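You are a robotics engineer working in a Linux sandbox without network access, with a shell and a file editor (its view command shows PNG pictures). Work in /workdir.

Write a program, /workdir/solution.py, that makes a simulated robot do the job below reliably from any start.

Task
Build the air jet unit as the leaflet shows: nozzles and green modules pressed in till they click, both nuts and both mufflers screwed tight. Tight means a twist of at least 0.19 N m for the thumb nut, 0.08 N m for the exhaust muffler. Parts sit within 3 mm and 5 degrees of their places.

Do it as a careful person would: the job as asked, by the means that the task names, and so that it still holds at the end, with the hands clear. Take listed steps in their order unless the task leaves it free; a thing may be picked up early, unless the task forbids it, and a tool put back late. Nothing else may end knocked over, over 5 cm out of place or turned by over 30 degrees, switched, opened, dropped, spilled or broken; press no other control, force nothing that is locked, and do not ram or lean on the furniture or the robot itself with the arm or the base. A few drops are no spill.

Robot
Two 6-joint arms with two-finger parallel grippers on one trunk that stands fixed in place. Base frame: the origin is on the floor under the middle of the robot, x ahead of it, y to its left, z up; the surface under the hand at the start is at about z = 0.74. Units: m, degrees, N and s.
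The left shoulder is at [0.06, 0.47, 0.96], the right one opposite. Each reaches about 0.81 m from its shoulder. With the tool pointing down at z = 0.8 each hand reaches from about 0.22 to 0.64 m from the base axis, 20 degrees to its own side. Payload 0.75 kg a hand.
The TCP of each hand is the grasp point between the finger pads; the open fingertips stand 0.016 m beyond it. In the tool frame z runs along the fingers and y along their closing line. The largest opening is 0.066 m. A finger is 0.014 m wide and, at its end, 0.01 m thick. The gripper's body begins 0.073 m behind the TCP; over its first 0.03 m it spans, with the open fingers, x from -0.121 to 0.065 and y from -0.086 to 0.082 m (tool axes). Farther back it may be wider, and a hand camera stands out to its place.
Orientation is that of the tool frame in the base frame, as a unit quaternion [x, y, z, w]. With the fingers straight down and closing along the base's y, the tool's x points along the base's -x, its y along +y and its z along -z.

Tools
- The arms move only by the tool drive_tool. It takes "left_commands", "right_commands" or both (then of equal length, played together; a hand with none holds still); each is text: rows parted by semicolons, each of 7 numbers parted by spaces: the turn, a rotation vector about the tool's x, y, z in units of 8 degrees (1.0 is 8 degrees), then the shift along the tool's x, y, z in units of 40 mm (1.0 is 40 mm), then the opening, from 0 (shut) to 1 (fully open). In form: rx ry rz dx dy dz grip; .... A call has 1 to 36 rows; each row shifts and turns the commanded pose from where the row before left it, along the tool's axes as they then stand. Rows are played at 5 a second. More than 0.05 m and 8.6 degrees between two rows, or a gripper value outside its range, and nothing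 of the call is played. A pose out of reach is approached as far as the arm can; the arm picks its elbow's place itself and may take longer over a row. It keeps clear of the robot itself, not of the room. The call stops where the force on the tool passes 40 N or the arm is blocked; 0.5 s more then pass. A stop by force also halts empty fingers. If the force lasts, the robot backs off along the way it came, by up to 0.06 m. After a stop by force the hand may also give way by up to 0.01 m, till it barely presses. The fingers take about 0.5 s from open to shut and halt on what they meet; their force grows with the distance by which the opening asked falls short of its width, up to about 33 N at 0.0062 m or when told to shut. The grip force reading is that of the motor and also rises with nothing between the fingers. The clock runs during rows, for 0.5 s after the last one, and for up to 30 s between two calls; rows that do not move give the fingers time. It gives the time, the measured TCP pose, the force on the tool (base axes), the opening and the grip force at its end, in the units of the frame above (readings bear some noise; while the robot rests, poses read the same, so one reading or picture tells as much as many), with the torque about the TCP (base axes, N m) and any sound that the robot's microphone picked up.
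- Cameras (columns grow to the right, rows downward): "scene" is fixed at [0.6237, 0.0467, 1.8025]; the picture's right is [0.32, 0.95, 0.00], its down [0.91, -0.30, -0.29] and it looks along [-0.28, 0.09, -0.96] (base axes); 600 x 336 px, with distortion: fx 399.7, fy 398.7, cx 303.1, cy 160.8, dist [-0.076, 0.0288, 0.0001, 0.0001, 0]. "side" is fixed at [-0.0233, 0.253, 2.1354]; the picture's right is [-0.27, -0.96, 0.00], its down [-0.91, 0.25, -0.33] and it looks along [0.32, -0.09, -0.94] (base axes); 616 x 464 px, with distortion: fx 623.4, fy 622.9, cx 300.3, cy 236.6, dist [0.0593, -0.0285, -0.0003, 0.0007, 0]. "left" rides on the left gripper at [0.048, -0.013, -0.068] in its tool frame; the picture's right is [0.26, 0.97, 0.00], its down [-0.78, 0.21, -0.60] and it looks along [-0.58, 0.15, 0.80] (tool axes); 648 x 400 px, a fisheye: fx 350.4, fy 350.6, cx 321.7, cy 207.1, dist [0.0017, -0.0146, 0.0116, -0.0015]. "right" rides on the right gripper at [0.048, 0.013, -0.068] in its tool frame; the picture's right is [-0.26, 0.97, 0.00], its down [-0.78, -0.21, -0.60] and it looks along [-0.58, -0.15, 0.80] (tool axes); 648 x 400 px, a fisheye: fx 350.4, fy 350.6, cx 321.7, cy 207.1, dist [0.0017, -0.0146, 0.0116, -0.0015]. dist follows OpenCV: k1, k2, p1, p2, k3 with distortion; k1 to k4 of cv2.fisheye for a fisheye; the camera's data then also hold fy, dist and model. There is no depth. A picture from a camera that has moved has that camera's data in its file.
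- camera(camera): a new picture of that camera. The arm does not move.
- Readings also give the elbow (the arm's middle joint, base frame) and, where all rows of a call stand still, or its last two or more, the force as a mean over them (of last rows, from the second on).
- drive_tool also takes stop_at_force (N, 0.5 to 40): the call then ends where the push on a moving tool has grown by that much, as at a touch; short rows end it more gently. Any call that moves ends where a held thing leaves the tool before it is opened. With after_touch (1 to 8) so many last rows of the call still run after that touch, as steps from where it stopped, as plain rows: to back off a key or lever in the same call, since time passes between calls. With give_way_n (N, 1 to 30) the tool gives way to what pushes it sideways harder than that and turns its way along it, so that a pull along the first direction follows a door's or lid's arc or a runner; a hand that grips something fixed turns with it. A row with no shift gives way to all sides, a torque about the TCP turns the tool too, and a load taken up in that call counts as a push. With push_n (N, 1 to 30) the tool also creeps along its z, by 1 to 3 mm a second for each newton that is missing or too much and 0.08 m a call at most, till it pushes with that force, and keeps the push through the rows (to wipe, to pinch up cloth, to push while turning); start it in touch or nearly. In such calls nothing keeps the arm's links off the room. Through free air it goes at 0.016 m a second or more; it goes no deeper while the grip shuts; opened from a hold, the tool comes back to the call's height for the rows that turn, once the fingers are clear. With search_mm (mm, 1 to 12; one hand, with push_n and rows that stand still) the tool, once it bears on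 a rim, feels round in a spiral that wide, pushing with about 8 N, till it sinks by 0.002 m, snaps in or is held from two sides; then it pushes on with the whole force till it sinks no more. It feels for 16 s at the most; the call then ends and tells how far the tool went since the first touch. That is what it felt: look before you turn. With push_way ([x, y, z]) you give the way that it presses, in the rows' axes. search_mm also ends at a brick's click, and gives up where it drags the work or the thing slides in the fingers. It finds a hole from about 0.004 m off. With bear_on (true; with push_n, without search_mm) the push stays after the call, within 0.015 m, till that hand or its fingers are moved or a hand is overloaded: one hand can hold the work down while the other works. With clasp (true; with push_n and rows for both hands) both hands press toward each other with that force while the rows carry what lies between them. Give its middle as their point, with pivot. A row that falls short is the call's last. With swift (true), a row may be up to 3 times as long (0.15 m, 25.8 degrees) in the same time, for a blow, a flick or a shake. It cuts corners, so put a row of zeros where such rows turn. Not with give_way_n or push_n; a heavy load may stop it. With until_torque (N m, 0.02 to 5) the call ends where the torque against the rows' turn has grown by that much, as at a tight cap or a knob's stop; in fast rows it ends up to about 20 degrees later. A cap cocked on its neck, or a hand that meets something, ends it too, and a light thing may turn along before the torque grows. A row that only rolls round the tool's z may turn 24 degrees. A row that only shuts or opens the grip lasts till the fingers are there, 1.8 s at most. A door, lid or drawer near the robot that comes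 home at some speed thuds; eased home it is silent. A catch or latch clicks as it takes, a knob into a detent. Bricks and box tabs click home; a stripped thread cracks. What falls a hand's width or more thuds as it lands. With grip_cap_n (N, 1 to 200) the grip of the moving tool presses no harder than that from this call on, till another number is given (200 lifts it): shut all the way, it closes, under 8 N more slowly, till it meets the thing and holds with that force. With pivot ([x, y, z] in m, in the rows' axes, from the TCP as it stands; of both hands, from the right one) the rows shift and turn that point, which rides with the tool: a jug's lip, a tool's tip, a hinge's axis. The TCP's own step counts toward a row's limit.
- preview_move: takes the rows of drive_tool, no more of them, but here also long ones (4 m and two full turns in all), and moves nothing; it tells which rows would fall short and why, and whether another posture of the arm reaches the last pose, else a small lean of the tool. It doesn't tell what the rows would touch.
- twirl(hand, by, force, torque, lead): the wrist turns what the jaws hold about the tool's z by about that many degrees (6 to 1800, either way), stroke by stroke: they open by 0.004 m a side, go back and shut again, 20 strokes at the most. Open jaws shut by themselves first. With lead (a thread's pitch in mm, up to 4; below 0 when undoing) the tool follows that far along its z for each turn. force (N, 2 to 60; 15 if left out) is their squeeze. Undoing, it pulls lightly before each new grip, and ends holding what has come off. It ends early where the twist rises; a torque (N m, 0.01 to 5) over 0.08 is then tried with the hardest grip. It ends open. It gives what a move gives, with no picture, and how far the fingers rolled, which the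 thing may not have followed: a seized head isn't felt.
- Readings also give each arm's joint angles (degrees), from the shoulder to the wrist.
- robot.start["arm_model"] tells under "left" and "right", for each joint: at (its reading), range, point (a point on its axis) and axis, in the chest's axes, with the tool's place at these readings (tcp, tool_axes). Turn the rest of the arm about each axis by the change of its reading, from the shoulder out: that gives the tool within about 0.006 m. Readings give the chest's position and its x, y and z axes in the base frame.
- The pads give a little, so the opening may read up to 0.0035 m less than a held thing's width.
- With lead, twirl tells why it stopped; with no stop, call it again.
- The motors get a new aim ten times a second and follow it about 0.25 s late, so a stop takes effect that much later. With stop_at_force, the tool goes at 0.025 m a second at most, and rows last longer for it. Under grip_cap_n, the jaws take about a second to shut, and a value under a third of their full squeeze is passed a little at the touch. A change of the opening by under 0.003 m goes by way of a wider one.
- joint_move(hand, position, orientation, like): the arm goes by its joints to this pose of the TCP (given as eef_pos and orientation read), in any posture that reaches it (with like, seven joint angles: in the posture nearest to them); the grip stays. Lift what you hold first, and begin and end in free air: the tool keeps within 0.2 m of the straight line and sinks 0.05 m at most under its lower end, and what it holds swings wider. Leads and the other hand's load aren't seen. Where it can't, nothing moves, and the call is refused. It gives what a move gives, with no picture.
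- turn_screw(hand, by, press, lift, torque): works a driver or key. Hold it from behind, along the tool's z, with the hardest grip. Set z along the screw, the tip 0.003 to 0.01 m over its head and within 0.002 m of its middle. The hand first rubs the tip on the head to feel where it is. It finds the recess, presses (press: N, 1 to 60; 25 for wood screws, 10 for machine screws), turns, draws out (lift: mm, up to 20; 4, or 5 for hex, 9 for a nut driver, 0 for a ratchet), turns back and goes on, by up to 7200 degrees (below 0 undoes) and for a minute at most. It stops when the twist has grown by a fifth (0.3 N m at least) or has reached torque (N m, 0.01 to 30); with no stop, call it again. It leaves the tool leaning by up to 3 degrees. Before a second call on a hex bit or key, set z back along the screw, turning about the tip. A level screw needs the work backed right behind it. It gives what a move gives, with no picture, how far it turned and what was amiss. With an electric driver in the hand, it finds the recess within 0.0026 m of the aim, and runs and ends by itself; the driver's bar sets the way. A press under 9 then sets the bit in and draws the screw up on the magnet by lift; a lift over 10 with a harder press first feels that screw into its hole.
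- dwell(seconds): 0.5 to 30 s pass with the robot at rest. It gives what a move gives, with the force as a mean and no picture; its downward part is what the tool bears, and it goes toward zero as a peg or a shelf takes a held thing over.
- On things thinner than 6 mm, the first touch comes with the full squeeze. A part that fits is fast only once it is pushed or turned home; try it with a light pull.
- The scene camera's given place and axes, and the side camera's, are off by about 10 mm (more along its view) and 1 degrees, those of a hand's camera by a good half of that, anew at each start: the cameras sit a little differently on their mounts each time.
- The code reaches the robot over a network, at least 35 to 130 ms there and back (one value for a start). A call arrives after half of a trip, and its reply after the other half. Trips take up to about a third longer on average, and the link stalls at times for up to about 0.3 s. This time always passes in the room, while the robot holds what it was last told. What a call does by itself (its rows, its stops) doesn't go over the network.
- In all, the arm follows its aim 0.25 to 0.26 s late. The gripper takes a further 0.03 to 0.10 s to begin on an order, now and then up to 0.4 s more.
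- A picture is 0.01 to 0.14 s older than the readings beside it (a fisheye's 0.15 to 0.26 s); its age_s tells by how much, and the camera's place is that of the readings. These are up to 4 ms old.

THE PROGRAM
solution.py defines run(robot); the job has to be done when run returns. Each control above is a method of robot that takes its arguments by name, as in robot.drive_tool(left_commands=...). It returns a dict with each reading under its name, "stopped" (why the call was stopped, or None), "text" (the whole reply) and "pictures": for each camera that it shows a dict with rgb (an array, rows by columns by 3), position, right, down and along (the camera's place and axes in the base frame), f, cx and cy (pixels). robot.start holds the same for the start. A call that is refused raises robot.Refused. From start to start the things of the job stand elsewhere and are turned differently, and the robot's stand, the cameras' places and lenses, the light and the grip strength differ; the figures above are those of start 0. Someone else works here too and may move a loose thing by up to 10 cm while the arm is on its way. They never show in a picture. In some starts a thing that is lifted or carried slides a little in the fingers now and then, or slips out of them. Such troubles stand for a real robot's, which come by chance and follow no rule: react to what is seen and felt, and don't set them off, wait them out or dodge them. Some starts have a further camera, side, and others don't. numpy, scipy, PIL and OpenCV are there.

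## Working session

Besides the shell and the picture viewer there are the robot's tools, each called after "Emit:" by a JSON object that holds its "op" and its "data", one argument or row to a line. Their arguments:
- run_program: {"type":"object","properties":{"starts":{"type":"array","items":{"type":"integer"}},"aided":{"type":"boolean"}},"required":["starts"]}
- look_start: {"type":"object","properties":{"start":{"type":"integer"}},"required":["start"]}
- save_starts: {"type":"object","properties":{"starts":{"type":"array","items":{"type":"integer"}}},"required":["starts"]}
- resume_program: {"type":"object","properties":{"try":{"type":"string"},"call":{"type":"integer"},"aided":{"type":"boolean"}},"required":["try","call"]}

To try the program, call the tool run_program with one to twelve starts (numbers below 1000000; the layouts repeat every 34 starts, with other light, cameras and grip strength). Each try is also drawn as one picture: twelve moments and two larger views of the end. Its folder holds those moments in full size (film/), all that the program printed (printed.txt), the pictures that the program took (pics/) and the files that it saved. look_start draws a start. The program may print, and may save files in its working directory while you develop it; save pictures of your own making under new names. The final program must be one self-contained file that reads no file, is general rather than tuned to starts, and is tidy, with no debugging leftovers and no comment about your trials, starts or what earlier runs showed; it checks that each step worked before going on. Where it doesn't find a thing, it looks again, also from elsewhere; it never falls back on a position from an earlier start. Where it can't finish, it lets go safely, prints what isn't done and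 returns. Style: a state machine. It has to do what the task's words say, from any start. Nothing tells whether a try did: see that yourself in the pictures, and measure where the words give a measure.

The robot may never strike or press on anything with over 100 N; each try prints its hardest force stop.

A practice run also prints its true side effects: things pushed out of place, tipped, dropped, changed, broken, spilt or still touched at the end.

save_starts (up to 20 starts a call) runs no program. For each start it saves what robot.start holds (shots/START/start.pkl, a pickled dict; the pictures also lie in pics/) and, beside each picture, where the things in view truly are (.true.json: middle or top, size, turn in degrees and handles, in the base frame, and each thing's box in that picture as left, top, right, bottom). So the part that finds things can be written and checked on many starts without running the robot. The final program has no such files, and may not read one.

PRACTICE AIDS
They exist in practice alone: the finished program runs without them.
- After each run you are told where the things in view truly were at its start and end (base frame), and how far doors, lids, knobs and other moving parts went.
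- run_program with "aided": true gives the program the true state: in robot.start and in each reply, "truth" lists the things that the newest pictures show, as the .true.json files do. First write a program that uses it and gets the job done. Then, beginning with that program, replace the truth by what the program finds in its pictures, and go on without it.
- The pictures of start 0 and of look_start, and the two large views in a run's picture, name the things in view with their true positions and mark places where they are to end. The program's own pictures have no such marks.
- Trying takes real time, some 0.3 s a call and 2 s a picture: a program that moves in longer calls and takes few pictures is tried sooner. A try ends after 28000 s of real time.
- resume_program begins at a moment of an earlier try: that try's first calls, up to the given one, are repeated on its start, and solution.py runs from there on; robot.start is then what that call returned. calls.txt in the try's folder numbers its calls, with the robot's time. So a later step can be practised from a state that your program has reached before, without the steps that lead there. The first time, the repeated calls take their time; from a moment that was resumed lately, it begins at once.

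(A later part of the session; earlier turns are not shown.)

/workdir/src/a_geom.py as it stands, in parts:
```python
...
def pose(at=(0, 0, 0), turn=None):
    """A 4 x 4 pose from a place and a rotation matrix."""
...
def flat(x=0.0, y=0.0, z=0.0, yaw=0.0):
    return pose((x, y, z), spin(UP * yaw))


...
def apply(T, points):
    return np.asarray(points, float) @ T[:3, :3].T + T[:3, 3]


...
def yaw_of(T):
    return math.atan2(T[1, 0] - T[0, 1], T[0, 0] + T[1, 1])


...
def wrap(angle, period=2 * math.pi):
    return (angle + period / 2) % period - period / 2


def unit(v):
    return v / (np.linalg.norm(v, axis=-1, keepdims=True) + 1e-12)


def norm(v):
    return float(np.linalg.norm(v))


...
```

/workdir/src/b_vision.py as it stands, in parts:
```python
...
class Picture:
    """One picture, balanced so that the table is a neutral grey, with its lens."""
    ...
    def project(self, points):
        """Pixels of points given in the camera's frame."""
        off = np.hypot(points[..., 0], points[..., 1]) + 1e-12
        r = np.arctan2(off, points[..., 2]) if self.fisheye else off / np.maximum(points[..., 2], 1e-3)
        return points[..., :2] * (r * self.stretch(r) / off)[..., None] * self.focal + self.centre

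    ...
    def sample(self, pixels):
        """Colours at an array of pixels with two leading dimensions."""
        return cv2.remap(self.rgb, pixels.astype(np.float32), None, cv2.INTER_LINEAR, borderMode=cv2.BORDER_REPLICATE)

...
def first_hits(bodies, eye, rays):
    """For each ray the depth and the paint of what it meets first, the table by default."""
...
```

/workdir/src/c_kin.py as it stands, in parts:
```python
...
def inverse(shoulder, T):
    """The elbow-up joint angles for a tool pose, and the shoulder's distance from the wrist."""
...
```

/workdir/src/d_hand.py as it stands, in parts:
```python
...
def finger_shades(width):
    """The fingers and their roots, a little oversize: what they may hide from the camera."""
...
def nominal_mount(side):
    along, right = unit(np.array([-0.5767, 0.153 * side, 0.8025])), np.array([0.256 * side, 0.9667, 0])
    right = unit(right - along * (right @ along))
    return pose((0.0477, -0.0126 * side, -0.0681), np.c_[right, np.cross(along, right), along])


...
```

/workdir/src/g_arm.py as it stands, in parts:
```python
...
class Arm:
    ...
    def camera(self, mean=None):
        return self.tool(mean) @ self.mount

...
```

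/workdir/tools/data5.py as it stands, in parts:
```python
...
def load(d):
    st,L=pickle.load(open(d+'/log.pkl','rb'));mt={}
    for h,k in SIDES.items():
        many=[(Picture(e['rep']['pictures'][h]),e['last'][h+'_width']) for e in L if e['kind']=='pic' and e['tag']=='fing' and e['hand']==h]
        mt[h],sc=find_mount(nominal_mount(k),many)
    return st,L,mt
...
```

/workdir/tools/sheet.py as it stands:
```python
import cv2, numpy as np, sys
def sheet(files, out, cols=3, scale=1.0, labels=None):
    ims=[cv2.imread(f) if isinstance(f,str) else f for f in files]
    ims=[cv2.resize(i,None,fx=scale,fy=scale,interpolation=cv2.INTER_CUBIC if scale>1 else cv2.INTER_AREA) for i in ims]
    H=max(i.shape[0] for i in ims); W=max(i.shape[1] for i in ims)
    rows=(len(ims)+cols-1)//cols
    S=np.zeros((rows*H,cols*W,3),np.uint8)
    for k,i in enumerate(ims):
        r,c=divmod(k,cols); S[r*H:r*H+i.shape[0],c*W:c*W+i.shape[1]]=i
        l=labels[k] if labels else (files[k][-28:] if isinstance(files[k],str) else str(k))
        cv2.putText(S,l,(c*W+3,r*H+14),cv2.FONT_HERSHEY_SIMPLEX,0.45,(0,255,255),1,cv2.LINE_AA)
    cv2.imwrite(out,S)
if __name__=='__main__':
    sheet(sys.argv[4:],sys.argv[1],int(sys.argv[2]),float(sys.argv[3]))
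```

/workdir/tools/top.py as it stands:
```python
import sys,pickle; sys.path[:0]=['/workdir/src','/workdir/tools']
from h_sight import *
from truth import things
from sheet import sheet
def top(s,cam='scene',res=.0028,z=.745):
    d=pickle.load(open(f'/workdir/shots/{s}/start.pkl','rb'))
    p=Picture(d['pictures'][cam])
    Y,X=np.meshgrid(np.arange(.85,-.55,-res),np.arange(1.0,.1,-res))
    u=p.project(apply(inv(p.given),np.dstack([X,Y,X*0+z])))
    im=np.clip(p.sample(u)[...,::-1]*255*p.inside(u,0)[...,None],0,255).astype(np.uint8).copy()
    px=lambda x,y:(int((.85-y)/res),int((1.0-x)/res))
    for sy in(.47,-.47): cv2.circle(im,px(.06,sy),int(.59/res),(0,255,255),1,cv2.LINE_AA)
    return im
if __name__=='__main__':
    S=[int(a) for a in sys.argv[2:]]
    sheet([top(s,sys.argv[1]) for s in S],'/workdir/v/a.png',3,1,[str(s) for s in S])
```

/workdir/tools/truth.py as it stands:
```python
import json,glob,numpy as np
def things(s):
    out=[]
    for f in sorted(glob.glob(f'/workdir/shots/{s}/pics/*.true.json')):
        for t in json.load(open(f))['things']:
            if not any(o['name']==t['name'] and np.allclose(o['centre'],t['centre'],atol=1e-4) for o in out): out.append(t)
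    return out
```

```bash
cd /workdir
python3 - <<'E'
import sys,pickle; sys.path[:0]=['/workdir/src','/workdir/tools']
from h_sight import *
for s in range(34):
    d=pickle.load(open(f'/workdir/shots/{s}/start.pkl','rb'))
    o=[]
    for n,sd in SIDES.items():
        T=pose(d[n+'_eef_pos'],Rotation.from_quat(d[n+'_orientation']).as_matrix());q,sp=inverse(np.array([.06,.47*sd,.96]),T)
        o.append('%s %s'%(np.round(T[:3,3],2),np.round(q/DEG).astype(int)))
    print(s,*o, np.round(d['chest position'],3) if s<3 else '')
print([ (j['at'],j['range']) for j in d['arm_model']['left']['joints']] if 'joints' in d['arm_model']['left'] else d['arm_model']['left'])
print(d['left_joint angles'])
E
```

```text
0 [0.36 0.21 1.  ] [-41   9   0   0  82 -41] [ 0.27 -0.1   1.07] [ 60  14 -21   0  98  60] [0.   0.   0.96]
1 [0.34 0.24 1.08] [-39   3  -8   0  96 -39] [ 0.29 -0.03  1.05] [ 63  32 -45   0 104  63] [0.   0.   0.96]
2 [0.28 0.35 1.09] [-28 -20  15   0  96 -28] [ 0.35 -0.01  0.96] [ 58  43 -47   0  95  57] [ 0.   -0.    0.96]
3 [0.34 0.24 1.03] [-39   2   3   0  86 -39] [ 0.28 -0.07  1.05] [ 61  21 -27   0  97  61] 
4 [0.41 0.31 1.06] [-24   6  -8   0  92 -24] [ 0.35 -0.01  0.95] [ 58  44 -47   0  94  57] 
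5 [0.35 0.24 1.03] [-39   3   3   0  86 -39] [ 0.35 -0.02  0.95] [ 57  40 -41   0  92  57] 
6 [0.31 0.17 1.05] [-50   7  -6   0  90 -50] [ 0.28 -0.07  1.06] [ 61  22 -31   0 100  61] 
7 [0.3  0.19 1.08] [-50   3  -7   0  95 -49] [ 0.28 -0.07  1.07] [ 61  21 -31   0 101  61] 
8 [0.36 0.22 1.01] [-40   7   1   0  84 -40] [ 0.28 -0.07  1.06] [ 61  20 -28   0  99  61] 
9 [0.26 0.13 1.08] [-60   8 -13   0  97 -59] [ 0.27 -0.09  1.06] [ 61  16 -21   0  96  60] 
10 [0.33 0.3  1.03] [-32  -7  13   0  85 -32] [ 0.35 -0.    0.95] [ 58  45 -49   0  96  58] 
11 [0.31 0.17 1.07] [-50   7 -11   0  95 -50] [ 0.32 -0.15  1.06] [ 51  10 -13   0  94  51] 
12 [0.36 0.22 1.  ] [-40   8   2   0  82 -40] [ 0.34 -0.11  0.95] [ 53  22 -10   0  79  52] 
13 [0.31 0.17 1.07] [-50   6 -10   0  94 -50] [ 0.33 -0.12  1.05] [ 52  19 -23   0  96  52] 
14 [0.37 0.31 0.99] [-28   0  14   0  77 -28] [ 0.34 -0.09  0.99] [ 54  24 -20   0  87  53] 
15 [0.26 0.12 1.08] [-60   9 -16   0  98 -60] [ 0.27 -0.11  1.06] [ 60  12 -16   0  95  60] 
16 [0.4  0.22 1.  ] [-37  14  -7   0  84 -36] [ 0.27 -0.09  1.07] [ 61  17 -25   0  99  60] 
17 [0.33 0.25 1.08] [-38  -2  -2   0  95 -38] [ 0.28 -0.06  1.06] [ 62  24 -34   0 101  61] 
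18 [0.42 0.3  0.98] [-25  10   2   0  79 -25] [ 0.28 -0.08  1.04] [ 61  19 -22   0  95  61] 
19 [0.46 0.34 0.99] [-18  12  -4   0  82 -18] [ 0.28 -0.04  1.01] [ 62  27 -29   0  93  62] 
20 [0.35 0.23 1.08] [-40   4 -10   0  96 -40] [ 0.27 -0.09  1.06] [ 60  16 -22   0  97  60] 
21 [0.37 0.2  1.  ] [-41  11  -2   0  82 -41] [ 0.37 -0.66  0.94] [-32   5  16   0  70 -32] 
22 [0.39 0.38 0.98] [-15  -1  17   0  76 -15] [0.35 0.01 0.95] [ 59  51 -60   0 101  58] 
23 [0.37 0.28 1.02] [-32   2   4   0  85 -32] [ 0.34 -0.09  0.98] [ 54  25 -20   0  86  53] 
24 [0.43 0.25 0.98] [-31  16  -5   0  81 -31] [ 0.27 -0.1   1.06] [ 60  14 -20   0  97  60] 
25 [0.4  0.28 1.02] [-29   7  -2   0  86 -29] [ 0.33 -0.12  1.03] [ 52  17 -16   0  90  52] 
26 [0.38 0.3  1.05] [-29   2  -1   0  90 -28] [ 0.34 -0.11  1.01] [ 53  21 -19   0  90  53] 
27 [0.34 0.24 1.07] [-39   2  -5   0  94 -39] [ 0.35 -0.06  1.02] [ 55  32 -39   0  98  55] 
28 [0.35 0.23 1.01] [-40   4   5   0  82 -39] [ 0.35 -0.69  1.04] [-38   2   1   0  89 -38] 
29 [0.39 0.29 1.06] [-28   5  -5   0  92 -28] [ 0.35 -0.07  0.96] [ 55  30 -24   0  85  54] 
30 [0.35 0.23 1.06] [-40   4  -5   0  92 -40] [ 0.33 -0.11  1.01] [ 53  20 -17   0  88  52] 
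31 [0.34 0.35 0.98] [-23  -8  24   0  75 -23] [ 0.35 -0.    0.96] [ 58  46 -52   0  97  58] 
32 [0.39 0.26 1.05] [-32   7  -7   0  90 -32] [ 0.28 -0.08  1.07] [ 61  19 -28   0 100  60] 
33 [0.43 0.36 1.01] [-16   7   0   0  84 -16] [ 0.34 -0.08  1.  ] [ 54  27 -27   0  91  54] 
{'at': [16.06, 6.68, 0.0, 90.55, 0.02, 84.02, 15.85], 'range': [[-175.0, 175.0], [-104.0, 70.0], [0.0, 0.0], [2.0, 178.0], [-175.0, 175.0], [-105.0, 126.0], [-175.0, 175.0]], 'point': [[0.06, 0.47, -0.048], [0.06, 0.47, 0.0], [0.06, 0.47, 0.0], [0.1504, 0.444, 0.291], [0.341, 0.3891, 0.2659], [0.4364, 0.3616, 0.2533], [0.4342, 0.3622, 0.1486]], 'axis': [[0.0, 0.0, -1.0], [0.2767, 0.961, 0.0], [0.0, 0.0, 0.0], [0.2767, 0.961, 0.0], [-0.9533, 0.2745, 0.1259], [0.2766, 0.961, -0.0004], [0.0211, -0.0056, 0.9998]], 'slides': [False, False, False, False, False, False, False], 'tcp': [0.4322, 0.3628, 0.0536], 'tool_axes': [[-0.9998, 0.0028, 0.0203], [0.0029, 1.0, 0.0056], [-0.0203, 0.0056, -0.9998]]}
[16.1, 6.7, 0.0, 90.6, 0.0, 84.0, 15.8]
```

```bash
cd /workdir && cat > tools/hues.py <<'E'
import sys,pickle,json; sys.path[:0]=['/workdir/src','/workdir/tools']
from h_sight import *
from plot import *
S={}
for s in range(34):
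    d=pickle.load(open(f'/workdir/shots/{s}/start.pkl','rb'))
    for cam in d['pictures']:
        p=Picture(d['pictures'][cam])
        R,G,B=np.moveaxis(p.rgb,-1,0);a=R-(G+B)/2;b=(G-B)*.866;c=np.hypot(a,b);sat=c/(p.rgb.max(-1)+.05);hue=np.arctan2(b,a)/DEG
        for t in json.load(open(f'/workdir/shots/{s}/pics/000_{cam}.true.json'))['things']:
            if 'box' not in t or 'manifold' in t['name']: continue
            l,tp,r,bt=t['box'];sl=np.s_[max(tp,0):bt+1,max(l,0):r+1];cc=c[sl].ravel()
            if len(cc)<20 or cc.max()<.1: continue
            k=cc>.6*cc.max()
            S.setdefault((t['name'],cam in('scene','side')),[]).append((np.median(hue[sl].ravel()[k]),np.median(sat[sl].ravel()[k]),np.median(p.rgb.max(-1)[sl].ravel()[k])))
for k,v in sorted(S.items()):
    v=np.array(v);print(k,len(v),'hue',np.percentile(v[:,0],[3,25,50,75,97]).round(),'sat',np.percentile(v[:,1],[3,25,50,97]).round(2),'val',np.percentile(v[:,2],[3,50,97]).round(2))
E
python3 tools/hues.py; python3 tools/top.py side 0 1 4 13 14 16 22 27 29 30 31 32
```

```text
('air nozzle', False) 232 hue [-11.  19.  20.  23.  25.] sat [0.34 0.48 0.5  0.54] val [0.48 0.58 0.69]
('air nozzle', True) 203 hue [17. 20. 22. 24. 27.] sat [0.36 0.43 0.49 0.53] val [0.46 0.6  0.67]
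('clamp bar', False) 52 hue [-1. -0.  0.  1.  1.] sat [0.52 0.54 0.55 0.57] val [0.49 0.58 0.64]
('clamp bar', True) 67 hue [-4. -2. -1. -0.  1.] sat [0.45 0.49 0.52 0.55] val [0.44 0.52 0.58]
('driver module', False) 233 hue [ -1. 134. 135. 137. 139.] sat [0.27 0.37 0.41 0.5 ] val [0.49 0.58 0.69]
('driver module', True) 266 hue [134. 138. 139. 141. 146.] sat [0.28 0.34 0.38 0.42] val [0.48 0.55 0.63]
('exhaust muffler', False) 4 hue [-125.  -21.   22.   28.   35.] sat [0.22 0.28 0.35 0.49] val [0.37 0.62 0.72]
('exhaust muffler', True) 2 hue [-131.  -96.  -56.  -15.   20.] sat [0.09 0.17 0.26 0.43] val [0.6  0.69 0.78]
('solenoid valve', False) 160 hue [-140. -140. -139. -139.    1.] sat [0.41 0.48 0.5  0.52] val [0.36 0.53 0.59]
('solenoid valve', True) 264 hue [-140. -139. -139. -138. -137.] sat [0.38 0.46 0.48 0.51] val [0.38 0.46 0.55]
('thumb nut', False) 38 hue [37. 37. 38. 40. 43.] sat [0.39 0.48 0.5  0.54] val [0.46 0.54 0.65]
('thumb nut', True) 66 hue [36. 37. 38. 39. 42.] sat [0.33 0.4  0.44 0.49] val [0.4  0.48 0.59]
```

View /workdir/v/a.png

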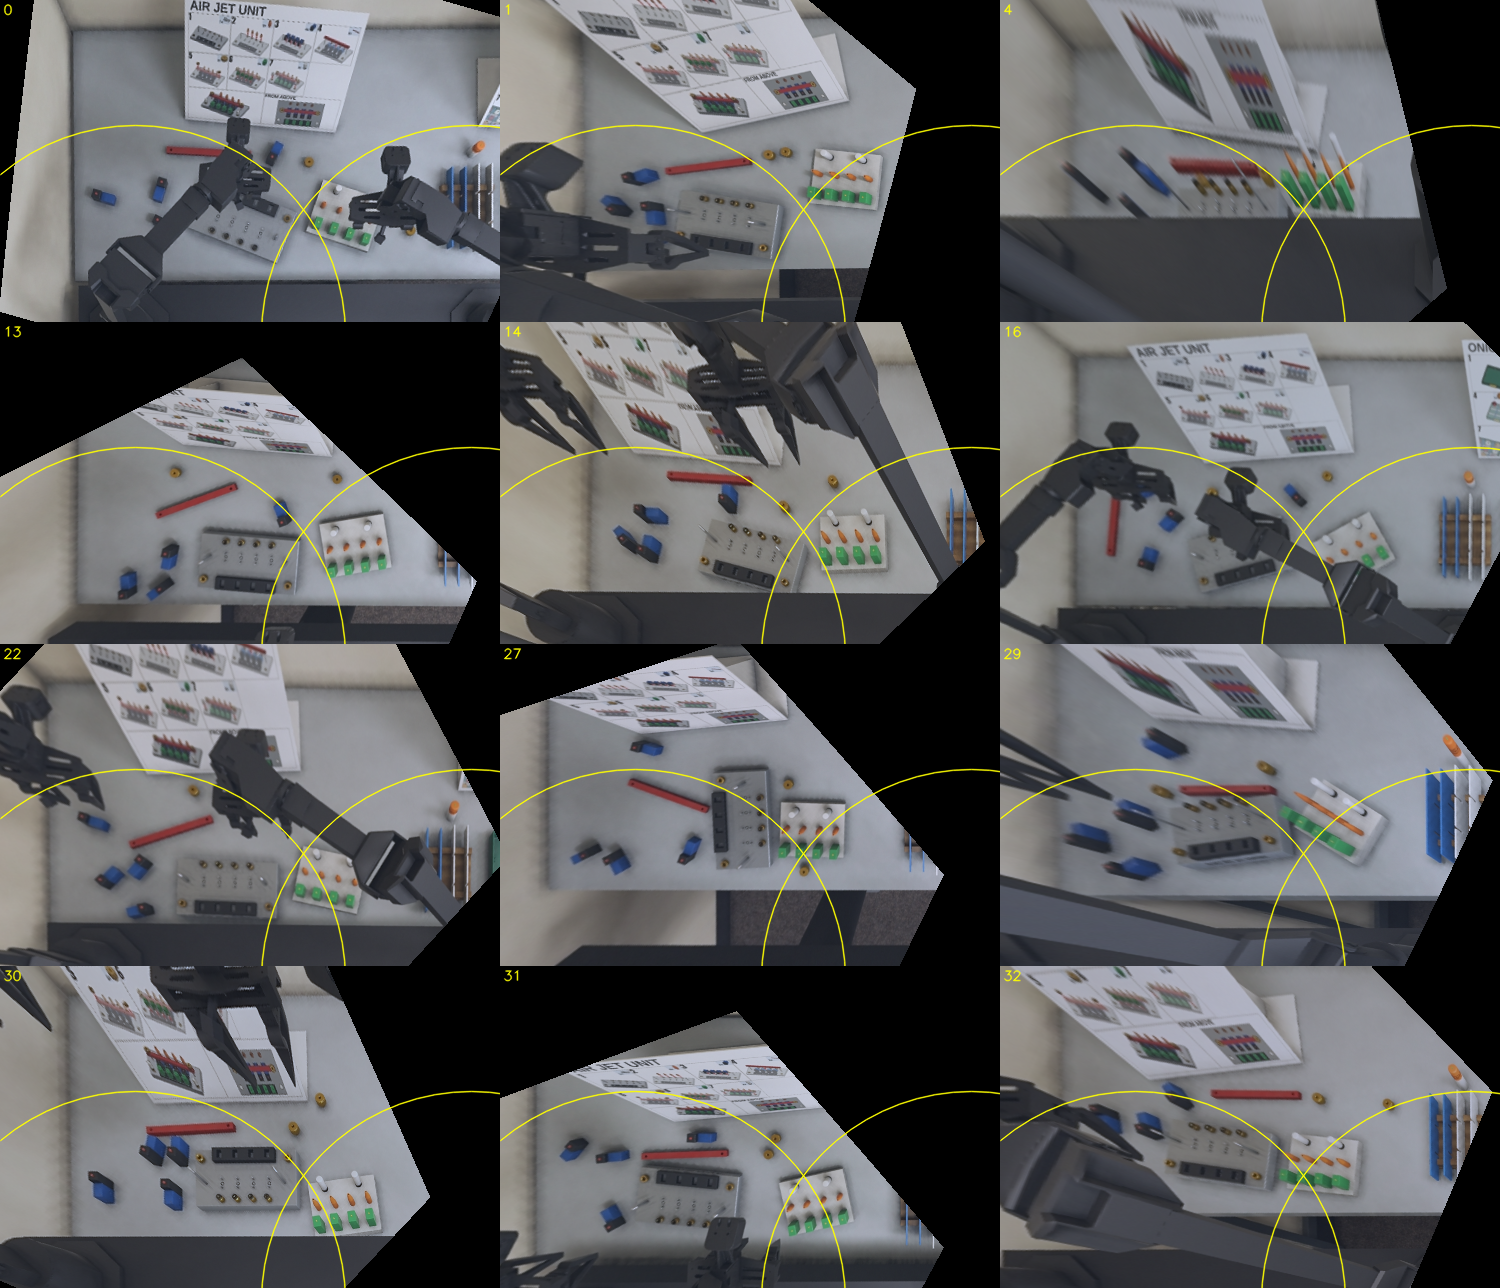

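```bash
cd /workdir && cat > src/i_find.py <<'E'
from h_sight import *


# ------------------------------------------------------- finding things afresh

CELL = 2 * MM
BENCH_LOW, BENCH_HIGH = np.array([0.10, -0.50]), np.array([0.90, 0.85])
BENCH_SHAPE = tuple(np.rint((BENCH_HIGH - BENCH_LOW) / CELL).astype(int))
HUES = dict(red=(0, 11), orange=(21, 10), brass=(39, 11), green=(138, 25), blue=(-139, 25))


def bench_points(z):
    """The middles of the bench map's cells at that height."""
    cells = np.moveaxis(np.indices(BENCH_SHAPE), 0, -1)
    return np.dstack([BENCH_LOW + cells * CELL, np.full(BENCH_SHAPE, z)])


def cell_of(points):
    """Flat indices into a bench map."""
    i, j = (np.clip(((points[..., k] - BENCH_LOW[k]) / CELL + 0.5).astype(np.int32), 0, BENCH_SHAPE[k] - 1) for k in (0, 1))
    return i * BENCH_SHAPE[1] + j


def disc(radius):
    size = 2 * round(radius / CELL) + 1
    return cv2.getStructuringElement(cv2.MORPH_ELLIPSE, (size, size))


def ramp(value, low, high):
    return np.clip((value - low) / (high - low), 0, 1)


class TopView:
    """A picture laid flat on a level plane, with how much each cell looks like each paint."""

    def __init__(self, picture, camera, z, shades=()):
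        points = bench_points(z)
        local = apply(inv(camera), points)
        pixels = picture.project(local)
        self.seen = picture.inside(pixels, 1) & (camera[2, 3] - z > 0.5 * np.linalg.norm(local, axis=-1)) & (local[..., 2] > 0)
        if shades:
            self.seen[self.seen] = np.isinf(first_hits(shades, camera[:3, 3], unit(points[self.seen] - camera[:3, 3]))[0])
        self.rgb = picture.sample(pixels)
        red, green, blue = np.moveaxis(self.rgb, -1, 0)
        a, b = red - (green + blue) / 2, (green - blue) * 0.866
        self.level = self.rgb.max(-1)
        self.hue, self.colourful = np.arctan2(b, a) / DEG, ramp(np.hypot(a, b) / (self.level + 0.05), 0.17, 0.32)

    def looks(self, paint):
        if paint in HUES:
            hue, width = HUES[paint]
            return self.colourful * np.exp(-(wrap(self.hue - hue, 360) / width) ** 4)
        around = cv2.medianBlur(np.clip(self.level * 200, 1, 255).astype(np.uint8), 45) / 200
        ratio = self.level / around
        return (ramp(ratio, 0.85, 0.6) if paint == "dark" else ramp(ratio, 1.02, 1.15)) * (1 - self.colourful)


def probes_of(bodies):
    """For each paint that shows from above: points just inside its patches, and points around them."""
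    corners = np.vstack([apply(at, solid.corners) for solids, at in bodies for solid in solids])
    low, high = corners.min(0) - 0.014, corners.max(0) + 0.014
    grid = np.stack(np.meshgrid(*(np.arange(low[k], high[k], MM) for k in (0, 1)), [0.0]), -1)[:, :, 0]
    eye = UP * 50
    depth, paints = first_hits(bodies, eye, unit(grid.reshape(-1, 3) - eye))
    probes, heights = {}, []
    for paint in [*HUES, "dark", "white"]:
        patch = (paints == PAINT_INDEX[paint]).reshape(grid.shape[:2]).astype(np.uint8)
        inside, outside = (cv2.distanceTransform(mask, cv2.DIST_L2, 3) for mask in (patch, 1 - patch))
        inner, outer = (inside > 2.5) & (inside < 7), (outside > 7) & (outside < 11)
        if inner.sum() > 30:
            chance = np.random.default_rng(0)
            probes[paint] = (math.sqrt(inner.sum()), chance.permutation(grid[inner])[:48], chance.permutation(grid[outer])[:48])
            heights.append(eye[2] - depth[inner.ravel()])
    return probes, float(np.concatenate(heights).mean())


def sightings(picture, camera, bodies, turns, shades=(), least=0.45):
    """Where in a picture these bodies may lie, shifted and turned on the table: (score, pose), the best first."""
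    probes, z = probes_of(bodies)
    view = TopView(picture, camera, z - 3 * MM, shades)
    seen = view.seen.ravel()
    looks = {paint: (view.looks(paint) * view.seen).ravel() for paint in probes}
    key = max(probes, key=lambda paint: probes[paint][0] * (1 if paint in HUES else 0.7))
    seeds = np.zeros(BENCH_SHAPE, bool)
    seeds[::2, ::2] = looks[key].reshape(BENCH_SHAPE)[::2, ::2] > 0.6
    seeds = bench_points(0)[seeds]
    inner = probes[key][1]
    anchor = inner[np.linalg.norm(inner - inner.mean(0), axis=1).argmin()]
    size = np.linalg.norm(inner - anchor, axis=1).max()
    found = []
    for yaw in np.arange(0, max(turns, 1), 5 if size > 0.05 else 15) * DEG:
        turn = flat(yaw=yaw)
        at = seeds - apply(turn, anchor)
        at = at[looks[key][cell_of(at[:, None] + apply(turn, inner[:10]))].mean(1) > 0.35]
        score, shown = 0, 0
        for paint, (weight, *rings) in probes.items():
            cells = [cell_of(at[:, None] + apply(turn, ring)) for ring in rings]
            inside, outside = (looks[paint][c].sum(1) / np.maximum(seen[c].sum(1), 8) for c in cells)
            share = seen[cells[0]].mean(1) * weight / sum(p[0] for p in probes.values())
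            score, shown = score + share * (inside - outside), shown + share
        score = score / np.sqrt(np.maximum(shown, 0.1))
        found += [(score[k], flat(*at[k, :2], 0, yaw)) for k in np.flatnonzero(score > least)]
    best = []
    for score, at in sorted(found, key=lambda pair: -pair[0]):
        if all(norm((at - other)[:3, 3]) > max(size, 0.02) for _, other in best):
            best.append((float(score), at))
    return best
E
cat > tools/tfind.py <<'E'
import sys,pickle,json,time; sys.path[:0]=['/workdir/src','/workdir/tools']
from i_find import *
from truth import things
cam=sys.argv[1]
base=flat(z=TABLE)
B={'valve manifold':([Body(MANIFOLD.solids,base)],360),'tray':([Body(TRAY.solids,base)]+[Body(k.solids,base@a) for k,a in TRAY_SEATS],360),'solenoid valve':([Body(VALVE.solids,base)],360),'clamp bar':([Body(BAR.solids,base)],180),'thumb nut':([Body(NUT.solids,base)],0)}
for s in range(int(sys.argv[2]),int(sys.argv[3])):
    d=pickle.load(open(f'/workdir/shots/{s}/start.pkl','rb'));p=Picture(d['pictures'][cam]);T=things(s)
    nz=[t for t in T if t['name']=='air nozzle'];T.append(dict(name='tray',centre=np.mean([t['centre'] for t in nz],0),yaw=nz[0]['yaw']-180))
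    sh=()
    if cam!='scene':
        sh=[Body(finger_shades(.066),p.given@inv(nominal_mount(SIDES[cam])))]
    t0=time.time();line=[]
    for n,(b,turns) in B.items():
        o=[]
        for sc,at in sightings(p,p.given,b,turns,sh,.3)[:6]:
            t=min((t for t in T if t['name']==n),key=lambda t:norm(at[:2,3]-t['centre'][:2]));e=norm(at[:2,3]-t['centre'][:2])*1000
            o.append('%d(%d,%d)'%(sc*100,e,wrap(yaw_of(at)/DEG-t['yaw'],turns or 1e-9)) if e<60 else '%d[%.2f,%.2f]'%(sc*100,*at[:2,3]))
        line.append(n.split()[-1][:3]+' '+' '.join(o))
    print(s,' | '.join(line),'%.1fs'%(time.time()-t0))
E
python3 tools/tfind.py scene 0 34
```

```text
0 man 50[0.76,0.23] 48[0.71,0.34] 46[0.40,0.24] 44[0.30,-0.05] 43[0.40,0.58] 42[0.64,0.19] | tra 68(10,-1) 44[0.29,-0.08] 41[0.36,-0.20] | val 88(9,-1) 83(16,-5) 82(12,-12) 78(17,-14) 53(17,175) 53[0.48,-0.39] | bar 96(9,-2) 49[0.56,0.14] | nut 94(8,0) 68[0.35,-0.29] 2.3s
1 man 51[0.41,-0.07] 50[0.53,0.06] 49[0.77,0.22] 48[0.24,-0.40] 48[0.52,-0.06] 48[0.12,-0.31] | tra 74(10,2) 57[0.40,-0.10] 46[0.50,-0.20] 32[0.42,-0.00] | val 94(3,-2) 90(6,9) 87(3,2) 82(1,-4) 66(22,174) 64[0.37,-0.45] | bar 96(5,-1) 50[0.56,0.15] | nut 92(9,0) 88(51,0) 2.9s
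2 man 51[0.60,0.41] 48[0.80,0.30] 48[0.40,-0.07] 47[0.69,0.48] 47[0.54,-0.17] 45[0.23,-0.36] | tra 77(8,-1) 60[0.25,-0.04] 34[0.36,-0.13] 32[0.25,0.06] | val 96(5,1) 93(6,-3) 78(5,-7) 64(27,-179) 63(27,177) 54[0.31,-0.35] | bar 92(3,0) 50[0.33,0.56] | nut 84[0.47,0.12] 31(6,0) 2.6s
3 man 58[0.71,0.34] 58[0.33,-0.54] 55[0.23,-0.47] 52[0.60,0.28] 51[0.40,-0.14] 50[0.46,0.27] | tra 79(23,2) 57[0.22,-0.05] 46[0.31,-0.15] 32[0.23,0.04] | val 91(24,-5) 88(16,9) 88(19,6) 64[0.31,-0.43] 57(42,174) 54(24,170) | bar  | nut 96[0.55,-0.06] 95(22,0) 2.8s
4 man 54[0.36,-0.01] 52[0.11,-0.32] 52[0.34,0.27] 50[0.08,-0.16] 50[0.37,-0.17] 50[0.51,0.13] | tra 56(16,-1) 51[0.36,-0.04] 33[0.45,-0.14] | val 98(14,2) 94(15,-9) 88(13,-1) 82(29,-178) 76(22,-19) 70(33,171) | bar 91(9,3) 46[0.54,0.15] | nut 97[0.50,0.12] 96(13,0) 3.0s
5 man 54[0.74,0.47] 50[0.88,0.40] 48[0.36,0.25] 48[0.82,0.29] 46[0.42,-0.14] 45[0.79,0.11] | tra  | val 97(13,5) 96(11,-1) 92(12,-10) 90(9,9) 57(36,170) 56(36,179) | bar 91(7,2) 51[0.57,-0.01] | nut 88(7,0) 78[0.61,0.15] 1.5s
6 man 52[0.44,0.10] 52[0.47,-0.08] 51[0.25,-0.02] 47[0.33,0.22] 46[0.83,-0.05] 45[0.71,0.25] | tra 77(22,-1) 55[0.24,-0.20] 45[0.38,-0.23] 35[0.20,-0.11] | val 86(33,-2) 85(30,-6) 83(36,1) 79(35,3) 55[0.29,-0.38] 54(42,-171) | bar 99(26,2) 53[0.56,0.05] | nut 93(27,0) 90[0.54,-0.06] 37[0.37,0.27] 2.0s
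7 man 53[0.69,0.39] 51(50,2) 49[0.28,-0.26] 48[0.75,0.30] 48[0.10,-0.33] 46[0.45,-0.54] | tra 65(20,0) 48[0.27,-0.13] 37[0.38,-0.22] | val 92(19,8) 90(23,0) 87(20,0) 83(22,-1) 64(25,-172) 61(34,-165) | bar 92(23,-2) 48[0.60,-0.05] | nut 97[0.52,-0.10] 2.3s
8 man 50[0.67,0.21] 50[0.24,-0.52] 49[0.91,0.18] 48[0.77,0.34] 47[0.37,-0.21] 44[0.59,0.11] | tra 80(2,-1) 55[0.28,-0.05] 38[0.39,-0.14] | val 94(5,-4) 92(6,-4) 86(7,-1) 77(3,7) 58(26,176) 56(26,-166) | bar 96(5,0) | nut 99(4,0) 99[0.46,-0.18] 31[0.89,0.23] 30[0.45,0.31] 2.1s
9 man 79(10,-1) 61[0.26,0.14] 55[0.91,0.14] 54[0.17,-0.43] 53[0.66,0.22] 49[0.24,-0.52] | tra 70(12,-2) 49[0.28,-0.09] 33[0.33,-0.21] | val 94(5,1) 93(7,0) 88(5,-2) 80(8,2) 67(31,-179) 59(29,167) | bar 97(6,-2) 47[0.51,0.10] | nut 96[0.59,-0.05] 96(11,0) 2.5s
10 man 94[0.28,0.23] 59(58,4) 51[0.51,0.21] 51[0.34,-0.03] 50[0.52,-0.50] 49[0.72,0.40] | tra 62(27,-2) 49[0.35,-0.06] 39[0.43,-0.17] 30[0.39,0.04] | val 84(25,2) 84(23,7) 82(21,-3) 74(39,-81) 67(23,24) 62(48,-171) | bar 96(25,2) 53[0.61,0.23] | nut 96[0.65,0.27] 94(25,0) 1.9s
11 man 70[0.47,0.04] 57(9,8) 53[0.91,0.31] 51[0.52,-0.29] 49[0.72,0.20] 48[0.80,0.35] | tra 71(4,1) 57[0.30,-0.06] 39[0.31,0.04] 33[0.42,-0.14] | val 96(5,-3) 94(2,3) 90(4,-2) 87(7,-2) 64[0.42,-0.44] 61[0.42,-0.39] | bar 96(3,3) 52[0.70,0.25] | nut 88[0.59,-0.16] 79(7,0) 2.4s
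12 man 60[0.24,-0.17] 58[0.12,-0.17] 47[0.42,-0.07] 46[0.31,-0.26] 46[0.86,0.12] 46[0.32,0.13] | tra  | val 92(29,-4) 91(23,1) 89(21,3) 88(28,-1) 71(46,-169) 65[0.55,-0.47] | bar 94(26,2) 50[0.63,-0.10] | nut 93[0.52,-0.24] 89(23,0) 2.6s
13 man 88[0.21,0.16] 69(29,-1) 54[0.46,-0.20] 47[0.48,0.02] 46[0.63,-0.31] 44[0.70,0.12] | tra 77(23,0) 55[0.26,-0.15] 46[0.39,-0.22] | val 89(13,8) 88(14,-4) 87(18,-4) 79(22,-6) 66(28,-171) 58[0.29,-0.42] | bar 39[0.88,-0.06] | nut 98[0.56,0.36] 95(26,0) 31[0.83,0.26] 2.3s
14 man 96(9,0) 82[0.22,0.18] 50[0.50,0.37] 50[0.50,0.26] 49[0.38,-0.19] 48[0.49,-0.16] | tra 75(19,-2) 56[0.27,-0.14] 42[0.38,-0.24] 33[0.27,-0.04] | val 89(15,-4) 89(14,3) 87(41,-178) 86(15,8) 83(16,2) 56(28,168) | bar 71[0.56,0.22] | nut 93(16,0) 89[0.55,-0.08] 2.7s
15 man 52[0.72,0.29] 52[0.84,0.33] 52[0.35,0.21] 48[0.49,0.07] 44[0.91,0.21] 44[0.34,-0.14] | tra 65(6,-2) 58[0.33,-0.16] 39[0.46,-0.21] | val 88(10,-13) 87(6,3) 85(10,-9) 84(10,-4) 61(31,-163) 55(27,138) | bar 99(5,0) 52[0.40,0.46] 35[0.65,0.47] | nut 99[0.60,-0.12] 97(4,0) 41[0.41,0.27] 1.9s
16 man 89[0.22,0.13] 67(16,-1) 57[0.46,0.13] 50[0.70,0.20] 46[0.50,0.35] 43[0.35,0.29] | tra 77(21,0) 50[0.25,-0.21] 36[0.39,-0.24] 36[0.20,-0.12] | val 97(20,2) 87(17,8) 84(20,0) 80(16,16) 71(6,-178) 56(10,-165) | bar 99(15,0) 52[0.32,0.53] 50[0.57,0.51] | nut 89(20,0) 80[0.55,-0.08] 2.3s
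17 man 49[0.45,0.11] 48[0.47,-0.07] 47[0.74,0.27] 45[0.29,0.31] 44[0.32,-0.07] 43[0.89,0.21] | tra 84(16,1) 62[0.24,-0.17] 46[0.38,-0.21] 41[0.21,-0.08] | val 94(20,-5) 87(15,-10) 84(20,9) 81(23,-6) 62(10,170) 53(42,175) | bar 97(23,0) 53[0.54,0.13] | nut 98(18,0) 95[0.59,0.11] 36[0.36,0.27] 2.1s
18 man 93[0.30,0.13] 58(42,4) 54[0.09,-0.50] 48[0.90,0.21] 48[0.42,-0.07] 47[0.32,-0.24] | tra 79(20,1) 54[0.35,-0.11] 46[0.45,-0.21] 33[0.36,-0.02] | val 89(20,-10) 83(22,-11) 71(4,-172) 64(25,-22) 53(43,169) 52(27,154) | bar 97(29,2) 49[0.60,-0.01] | nut 99(22,0) 91[0.34,-0.09] 32[0.36,0.01] 2.4s
19 man 89[0.29,0.12] 69(43,0) 54[0.09,-0.39] 54[0.65,0.18] 54[0.65,0.31] 52[0.10,-0.50] | tra 61(18,-3) 48[0.27,-0.12] 37[0.36,-0.23] | val 95(13,5) 93(17,-8) 91(16,-2) 90(12,7) 70[0.33,-0.46] 67(12,-175) | bar 77[0.56,0.15] | nut 94(20,0) 89[0.57,0.05] 3.1s
20 man 63[0.39,0.02] 54[0.40,-0.09] 49[0.80,0.19] 48[0.90,-0.15] 48[0.58,0.18] 48[0.84,0.08] | tra 74(25,-2) 56[0.28,-0.14] 42[0.38,-0.24] 31[0.28,-0.04] | val 94(31,1) 89(31,9) 88(28,-5) 85(27,0) 61(10,-155) 53(13,174) | bar 67(15,-2) | nut 93(30,0) 91[0.50,-0.26] 1.9s
21 man 65[0.27,0.17] 59(12,0) 57[0.69,0.39] 54[0.89,0.47] 52[0.79,0.32] 43[0.53,0.29] | tra 84(9,-1) 55[0.28,-0.05] 46[0.38,-0.15] | val 89(19,5) 88(15,2) 87(12,6) 85(18,-3) 60(37,171) 52(13,177) | bar 93(14,-2) 53[0.51,0.02] | nut 99[0.57,-0.13] 96(10,0) 1.7s
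22 man 59[0.58,0.35] 53[0.86,0.42] 49[0.67,0.19] 49[0.69,0.39] 47[0.57,-0.07] 44[0.79,0.30] | tra 77(17,2) 58[0.21,-0.06] 46[0.30,-0.17] 35[0.25,0.04] | val 94(12,1) 94(15,2) 89(14,-4) 70(17,14) 54(26,167) 53(38,-169) | bar 86(40,1) | nut 88[0.54,0.23] 84(17,0) 2.2s
23 man 96[0.27,0.14] 65(52,1) 56[0.43,0.45] 50[0.49,0.14] 48[0.38,0.07] 48[0.80,0.39] | tra 50(39,2) 47[0.33,-0.15] | val 88(11,6) 87(11,12) 86(11,9) 78(14,-1) 76(37,-129) 52(35,-168) | bar 99(5,1) 52[0.66,-0.08] | nut 96(10,0) 92[0.52,0.06] 2.1s
24 man 55[0.64,0.29] 51[0.76,0.22] 48[0.15,0.09] 47[0.78,-0.01] 45[0.60,0.18] 43[0.42,0.17] | tra 64(18,-1) 52[0.34,-0.21] 40[0.48,-0.23] | val 94(20,7) 93(23,2) 91(25,-3) 89(25,10) 68(43,173) 67(39,167) | bar 72[0.59,0.10] | nut 81[0.59,-0.01] 63(22,0) 2.2s
25 man 90[0.31,0.14] 66[0.42,0.12] 52[0.78,0.34] 51[0.89,0.15] 47[0.39,0.24] 46[0.34,-0.30] | tra 80(21,-2) 55[0.41,-0.18] 44[0.54,-0.23] 32[0.38,-0.10] | val 92(27,1) 90(29,4) 90(26,8) 87(26,-11) 60(11,-179) 54(43,-74) | bar 90[0.59,0.12] | nut 96[0.35,-0.12] 95(23,0) 2.2s
26 man 54[0.33,-0.28] 48[0.56,0.21] 48[0.42,0.32] 47[0.80,0.21] 43[0.25,-0.38] 43[0.43,0.54] | tra 75(12,0) 52[0.31,-0.07] 43[0.34,-0.21] 31[0.37,0.01] | val 92(5,10) 91(5,-1) 86(6,-11) 81(5,2) 62(28,160) 52(28,-163) | bar 97(4,-3) 51[0.64,0.25] | nut 99[0.58,0.02] 99(11,0) 33[0.37,0.05] 1.7s
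27 man 53[0.73,0.32] 51[0.92,0.35] 48[0.52,-0.51] 48[0.46,-0.26] 42[0.82,0.46] 41[0.48,0.56] | tra 73(23,-3) 61[0.37,-0.04] 43[0.47,-0.14] 33[0.38,0.06] | val 94(20,3) 93(22,4) 86(22,-12) 60(24,6) 54(36,156) 54(44,-177) | bar 86(29,0) | nut 77(25,0) 70[0.35,-0.02] 1.7s
28 man 75[0.25,0.16] 61(43,-1) 53[0.79,0.26] 46[0.50,0.15] 45[0.36,0.26] 45[0.67,0.28] | tra 73(12,-2) 53[0.39,-0.13] 46[0.51,-0.20] | val 94(24,-8) 91(19,7) 90(23,3) 88(22,-1) 54(19,-173) 54(37,179) | bar 90(12,4) 52[0.48,0.03] | nut 97[0.52,-0.28] 89(15,0) 2.3s
29 man 91[0.35,0.13] 68(36,1) 51[0.10,-0.28] 50[0.47,0.07] 49[0.43,-0.55] 48[0.78,0.32] | tra 70(7,-3) 52[0.40,-0.08] 42[0.44,-0.22] 34[0.48,-0.01] | val 97(2,2) 93(3,0) 91(1,-3) 83(6,-14) 74(24,-163) 66[0.39,-0.47] | bar 98(3,-1) 50[0.58,0.05] | nut 89(4,0) 82[0.57,0.34] 3.1s
30 man 60[0.29,-0.34] 57[0.33,-0.44] 55[0.35,-0.22] 52[0.22,-0.50] 47[0.57,0.23] 47[0.44,-0.13] | tra 70(24,-3) 53[0.19,-0.13] 34[0.31,-0.20] 31[0.18,-0.03] | val 86(8,0) 84(12,-2) 73(11,153) 70(15,-27) 68[0.28,-0.40] 55(32,-165) | bar 86(18,-3) | nut 98(26,0) 97[0.57,-0.05] 31[0.76,0.30] 2.6s
31 man 54[0.43,0.06] 53[0.43,0.25] 51[0.21,-0.36] 49[0.57,0.34] 48[0.32,0.24] 47[0.83,0.34] | tra 79(29,-3) 56[0.21,-0.06] 34[0.34,-0.13] 31[0.19,0.03] | val 90(26,-5) 89(30,3) 55[0.32,-0.29] 53(45,175) 53(36,-177) 51[0.30,-0.33] | bar 46[0.45,0.20] | nut 96(26,0) 93(23,0) 3.2s
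32 man 51[0.67,0.23] 50[0.72,0.37] 48[0.26,-0.49] 47[0.94,0.31] 46[0.36,0.13] 45[0.88,0.42] | tra 81(25,1) 57[0.35,-0.07] 47[0.45,-0.18] 32[0.37,0.02] | val 92(24,7) 91(25,0) 80(27,0) 66(45,100) 56[0.61,-0.44] 54(5,172) | bar 99(27,1) 54[0.65,-0.02] | nut 99[0.62,-0.26] 98(24,0) 35[0.88,0.31] 32[0.43,0.07] 2.9s
33 man 95(16,-3) 72[0.32,0.25] 62[0.31,-0.45] 59[0.26,-0.35] 55[0.34,-0.22] 54[0.17,0.13] | tra 72(19,-2) 48[0.26,-0.10] 37[0.36,-0.19] 33[0.26,-0.00] | val 81(15,-9) 74(24,20) 55(12,43) 53(29,-174) 52(23,171) 52[0.33,-0.38] | bar 99(26,-1) 50[0.53,-0.10] | nut 99[0.30,0.09] 2.6s
```

```bash
cd /workdir && cat runs/*/printed.txt | grep -oh "\(stopped in\|heard\|row [0-9]* \|the left tool went\|every row\|note\)[^|]*" | sed 's/[-0-9.]\+/N/g' | cut -c1-260 | sort | uniq -c | sort -rn | head -30; grep -h "robot's body" runs/*/printed.txt | head -3 | cut -c1-400; head -5 runs/013_start2/calls.txt | cut -c1-200
```

```text
      9 row N (row N: the arm would meet the robot's body; short by N m and N degrees)
      8 stopped in row N (left hand): it sank and bears again, or is held from two sides; the commanded pose is now the measured one
      7 the left tool went since the first touch: [N, N, N]
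      6 the left tool went since the first touch: [N, N, N] 
      6 stopped in row N (left hand): the torque grew by the amount asked; the commanded pose is now the measured one
      4 stopped in row N (left hand): the force on the tool changed by as much as was asked; the commanded pose now lies on the row's line, as far along as the tool got
      4 heard: snap 
      2 stopped in row N (left hand): it sank and bears again, or is held from two sides; the commanded pose is now the measured one the left tool went since the first touch: [N, N, N] 
      2 every row is in reach
left STOP None left hand out of reach, approached as far as the arm can: row 5 (row 5: the arm would meet the robot's body; short by 0.006 m and 1.0 degrees)
left STOP None left hand out of reach, approached as far as the arm can: row 6 (row 6: the arm would meet the robot's body; short by 0.008 m and 1.0 degrees)
left STOP None left hand out of reach, approached as far as the arm can: row 6 (row 6: the arm would meet the robot's body; short by 0.005 m and 1.0 degrees)
1 3.3 s drive_tool
2 6.1 s drive_tool
3 6.2 s camera
4 9.6 s drive_tool
5 9.7 s camera
```

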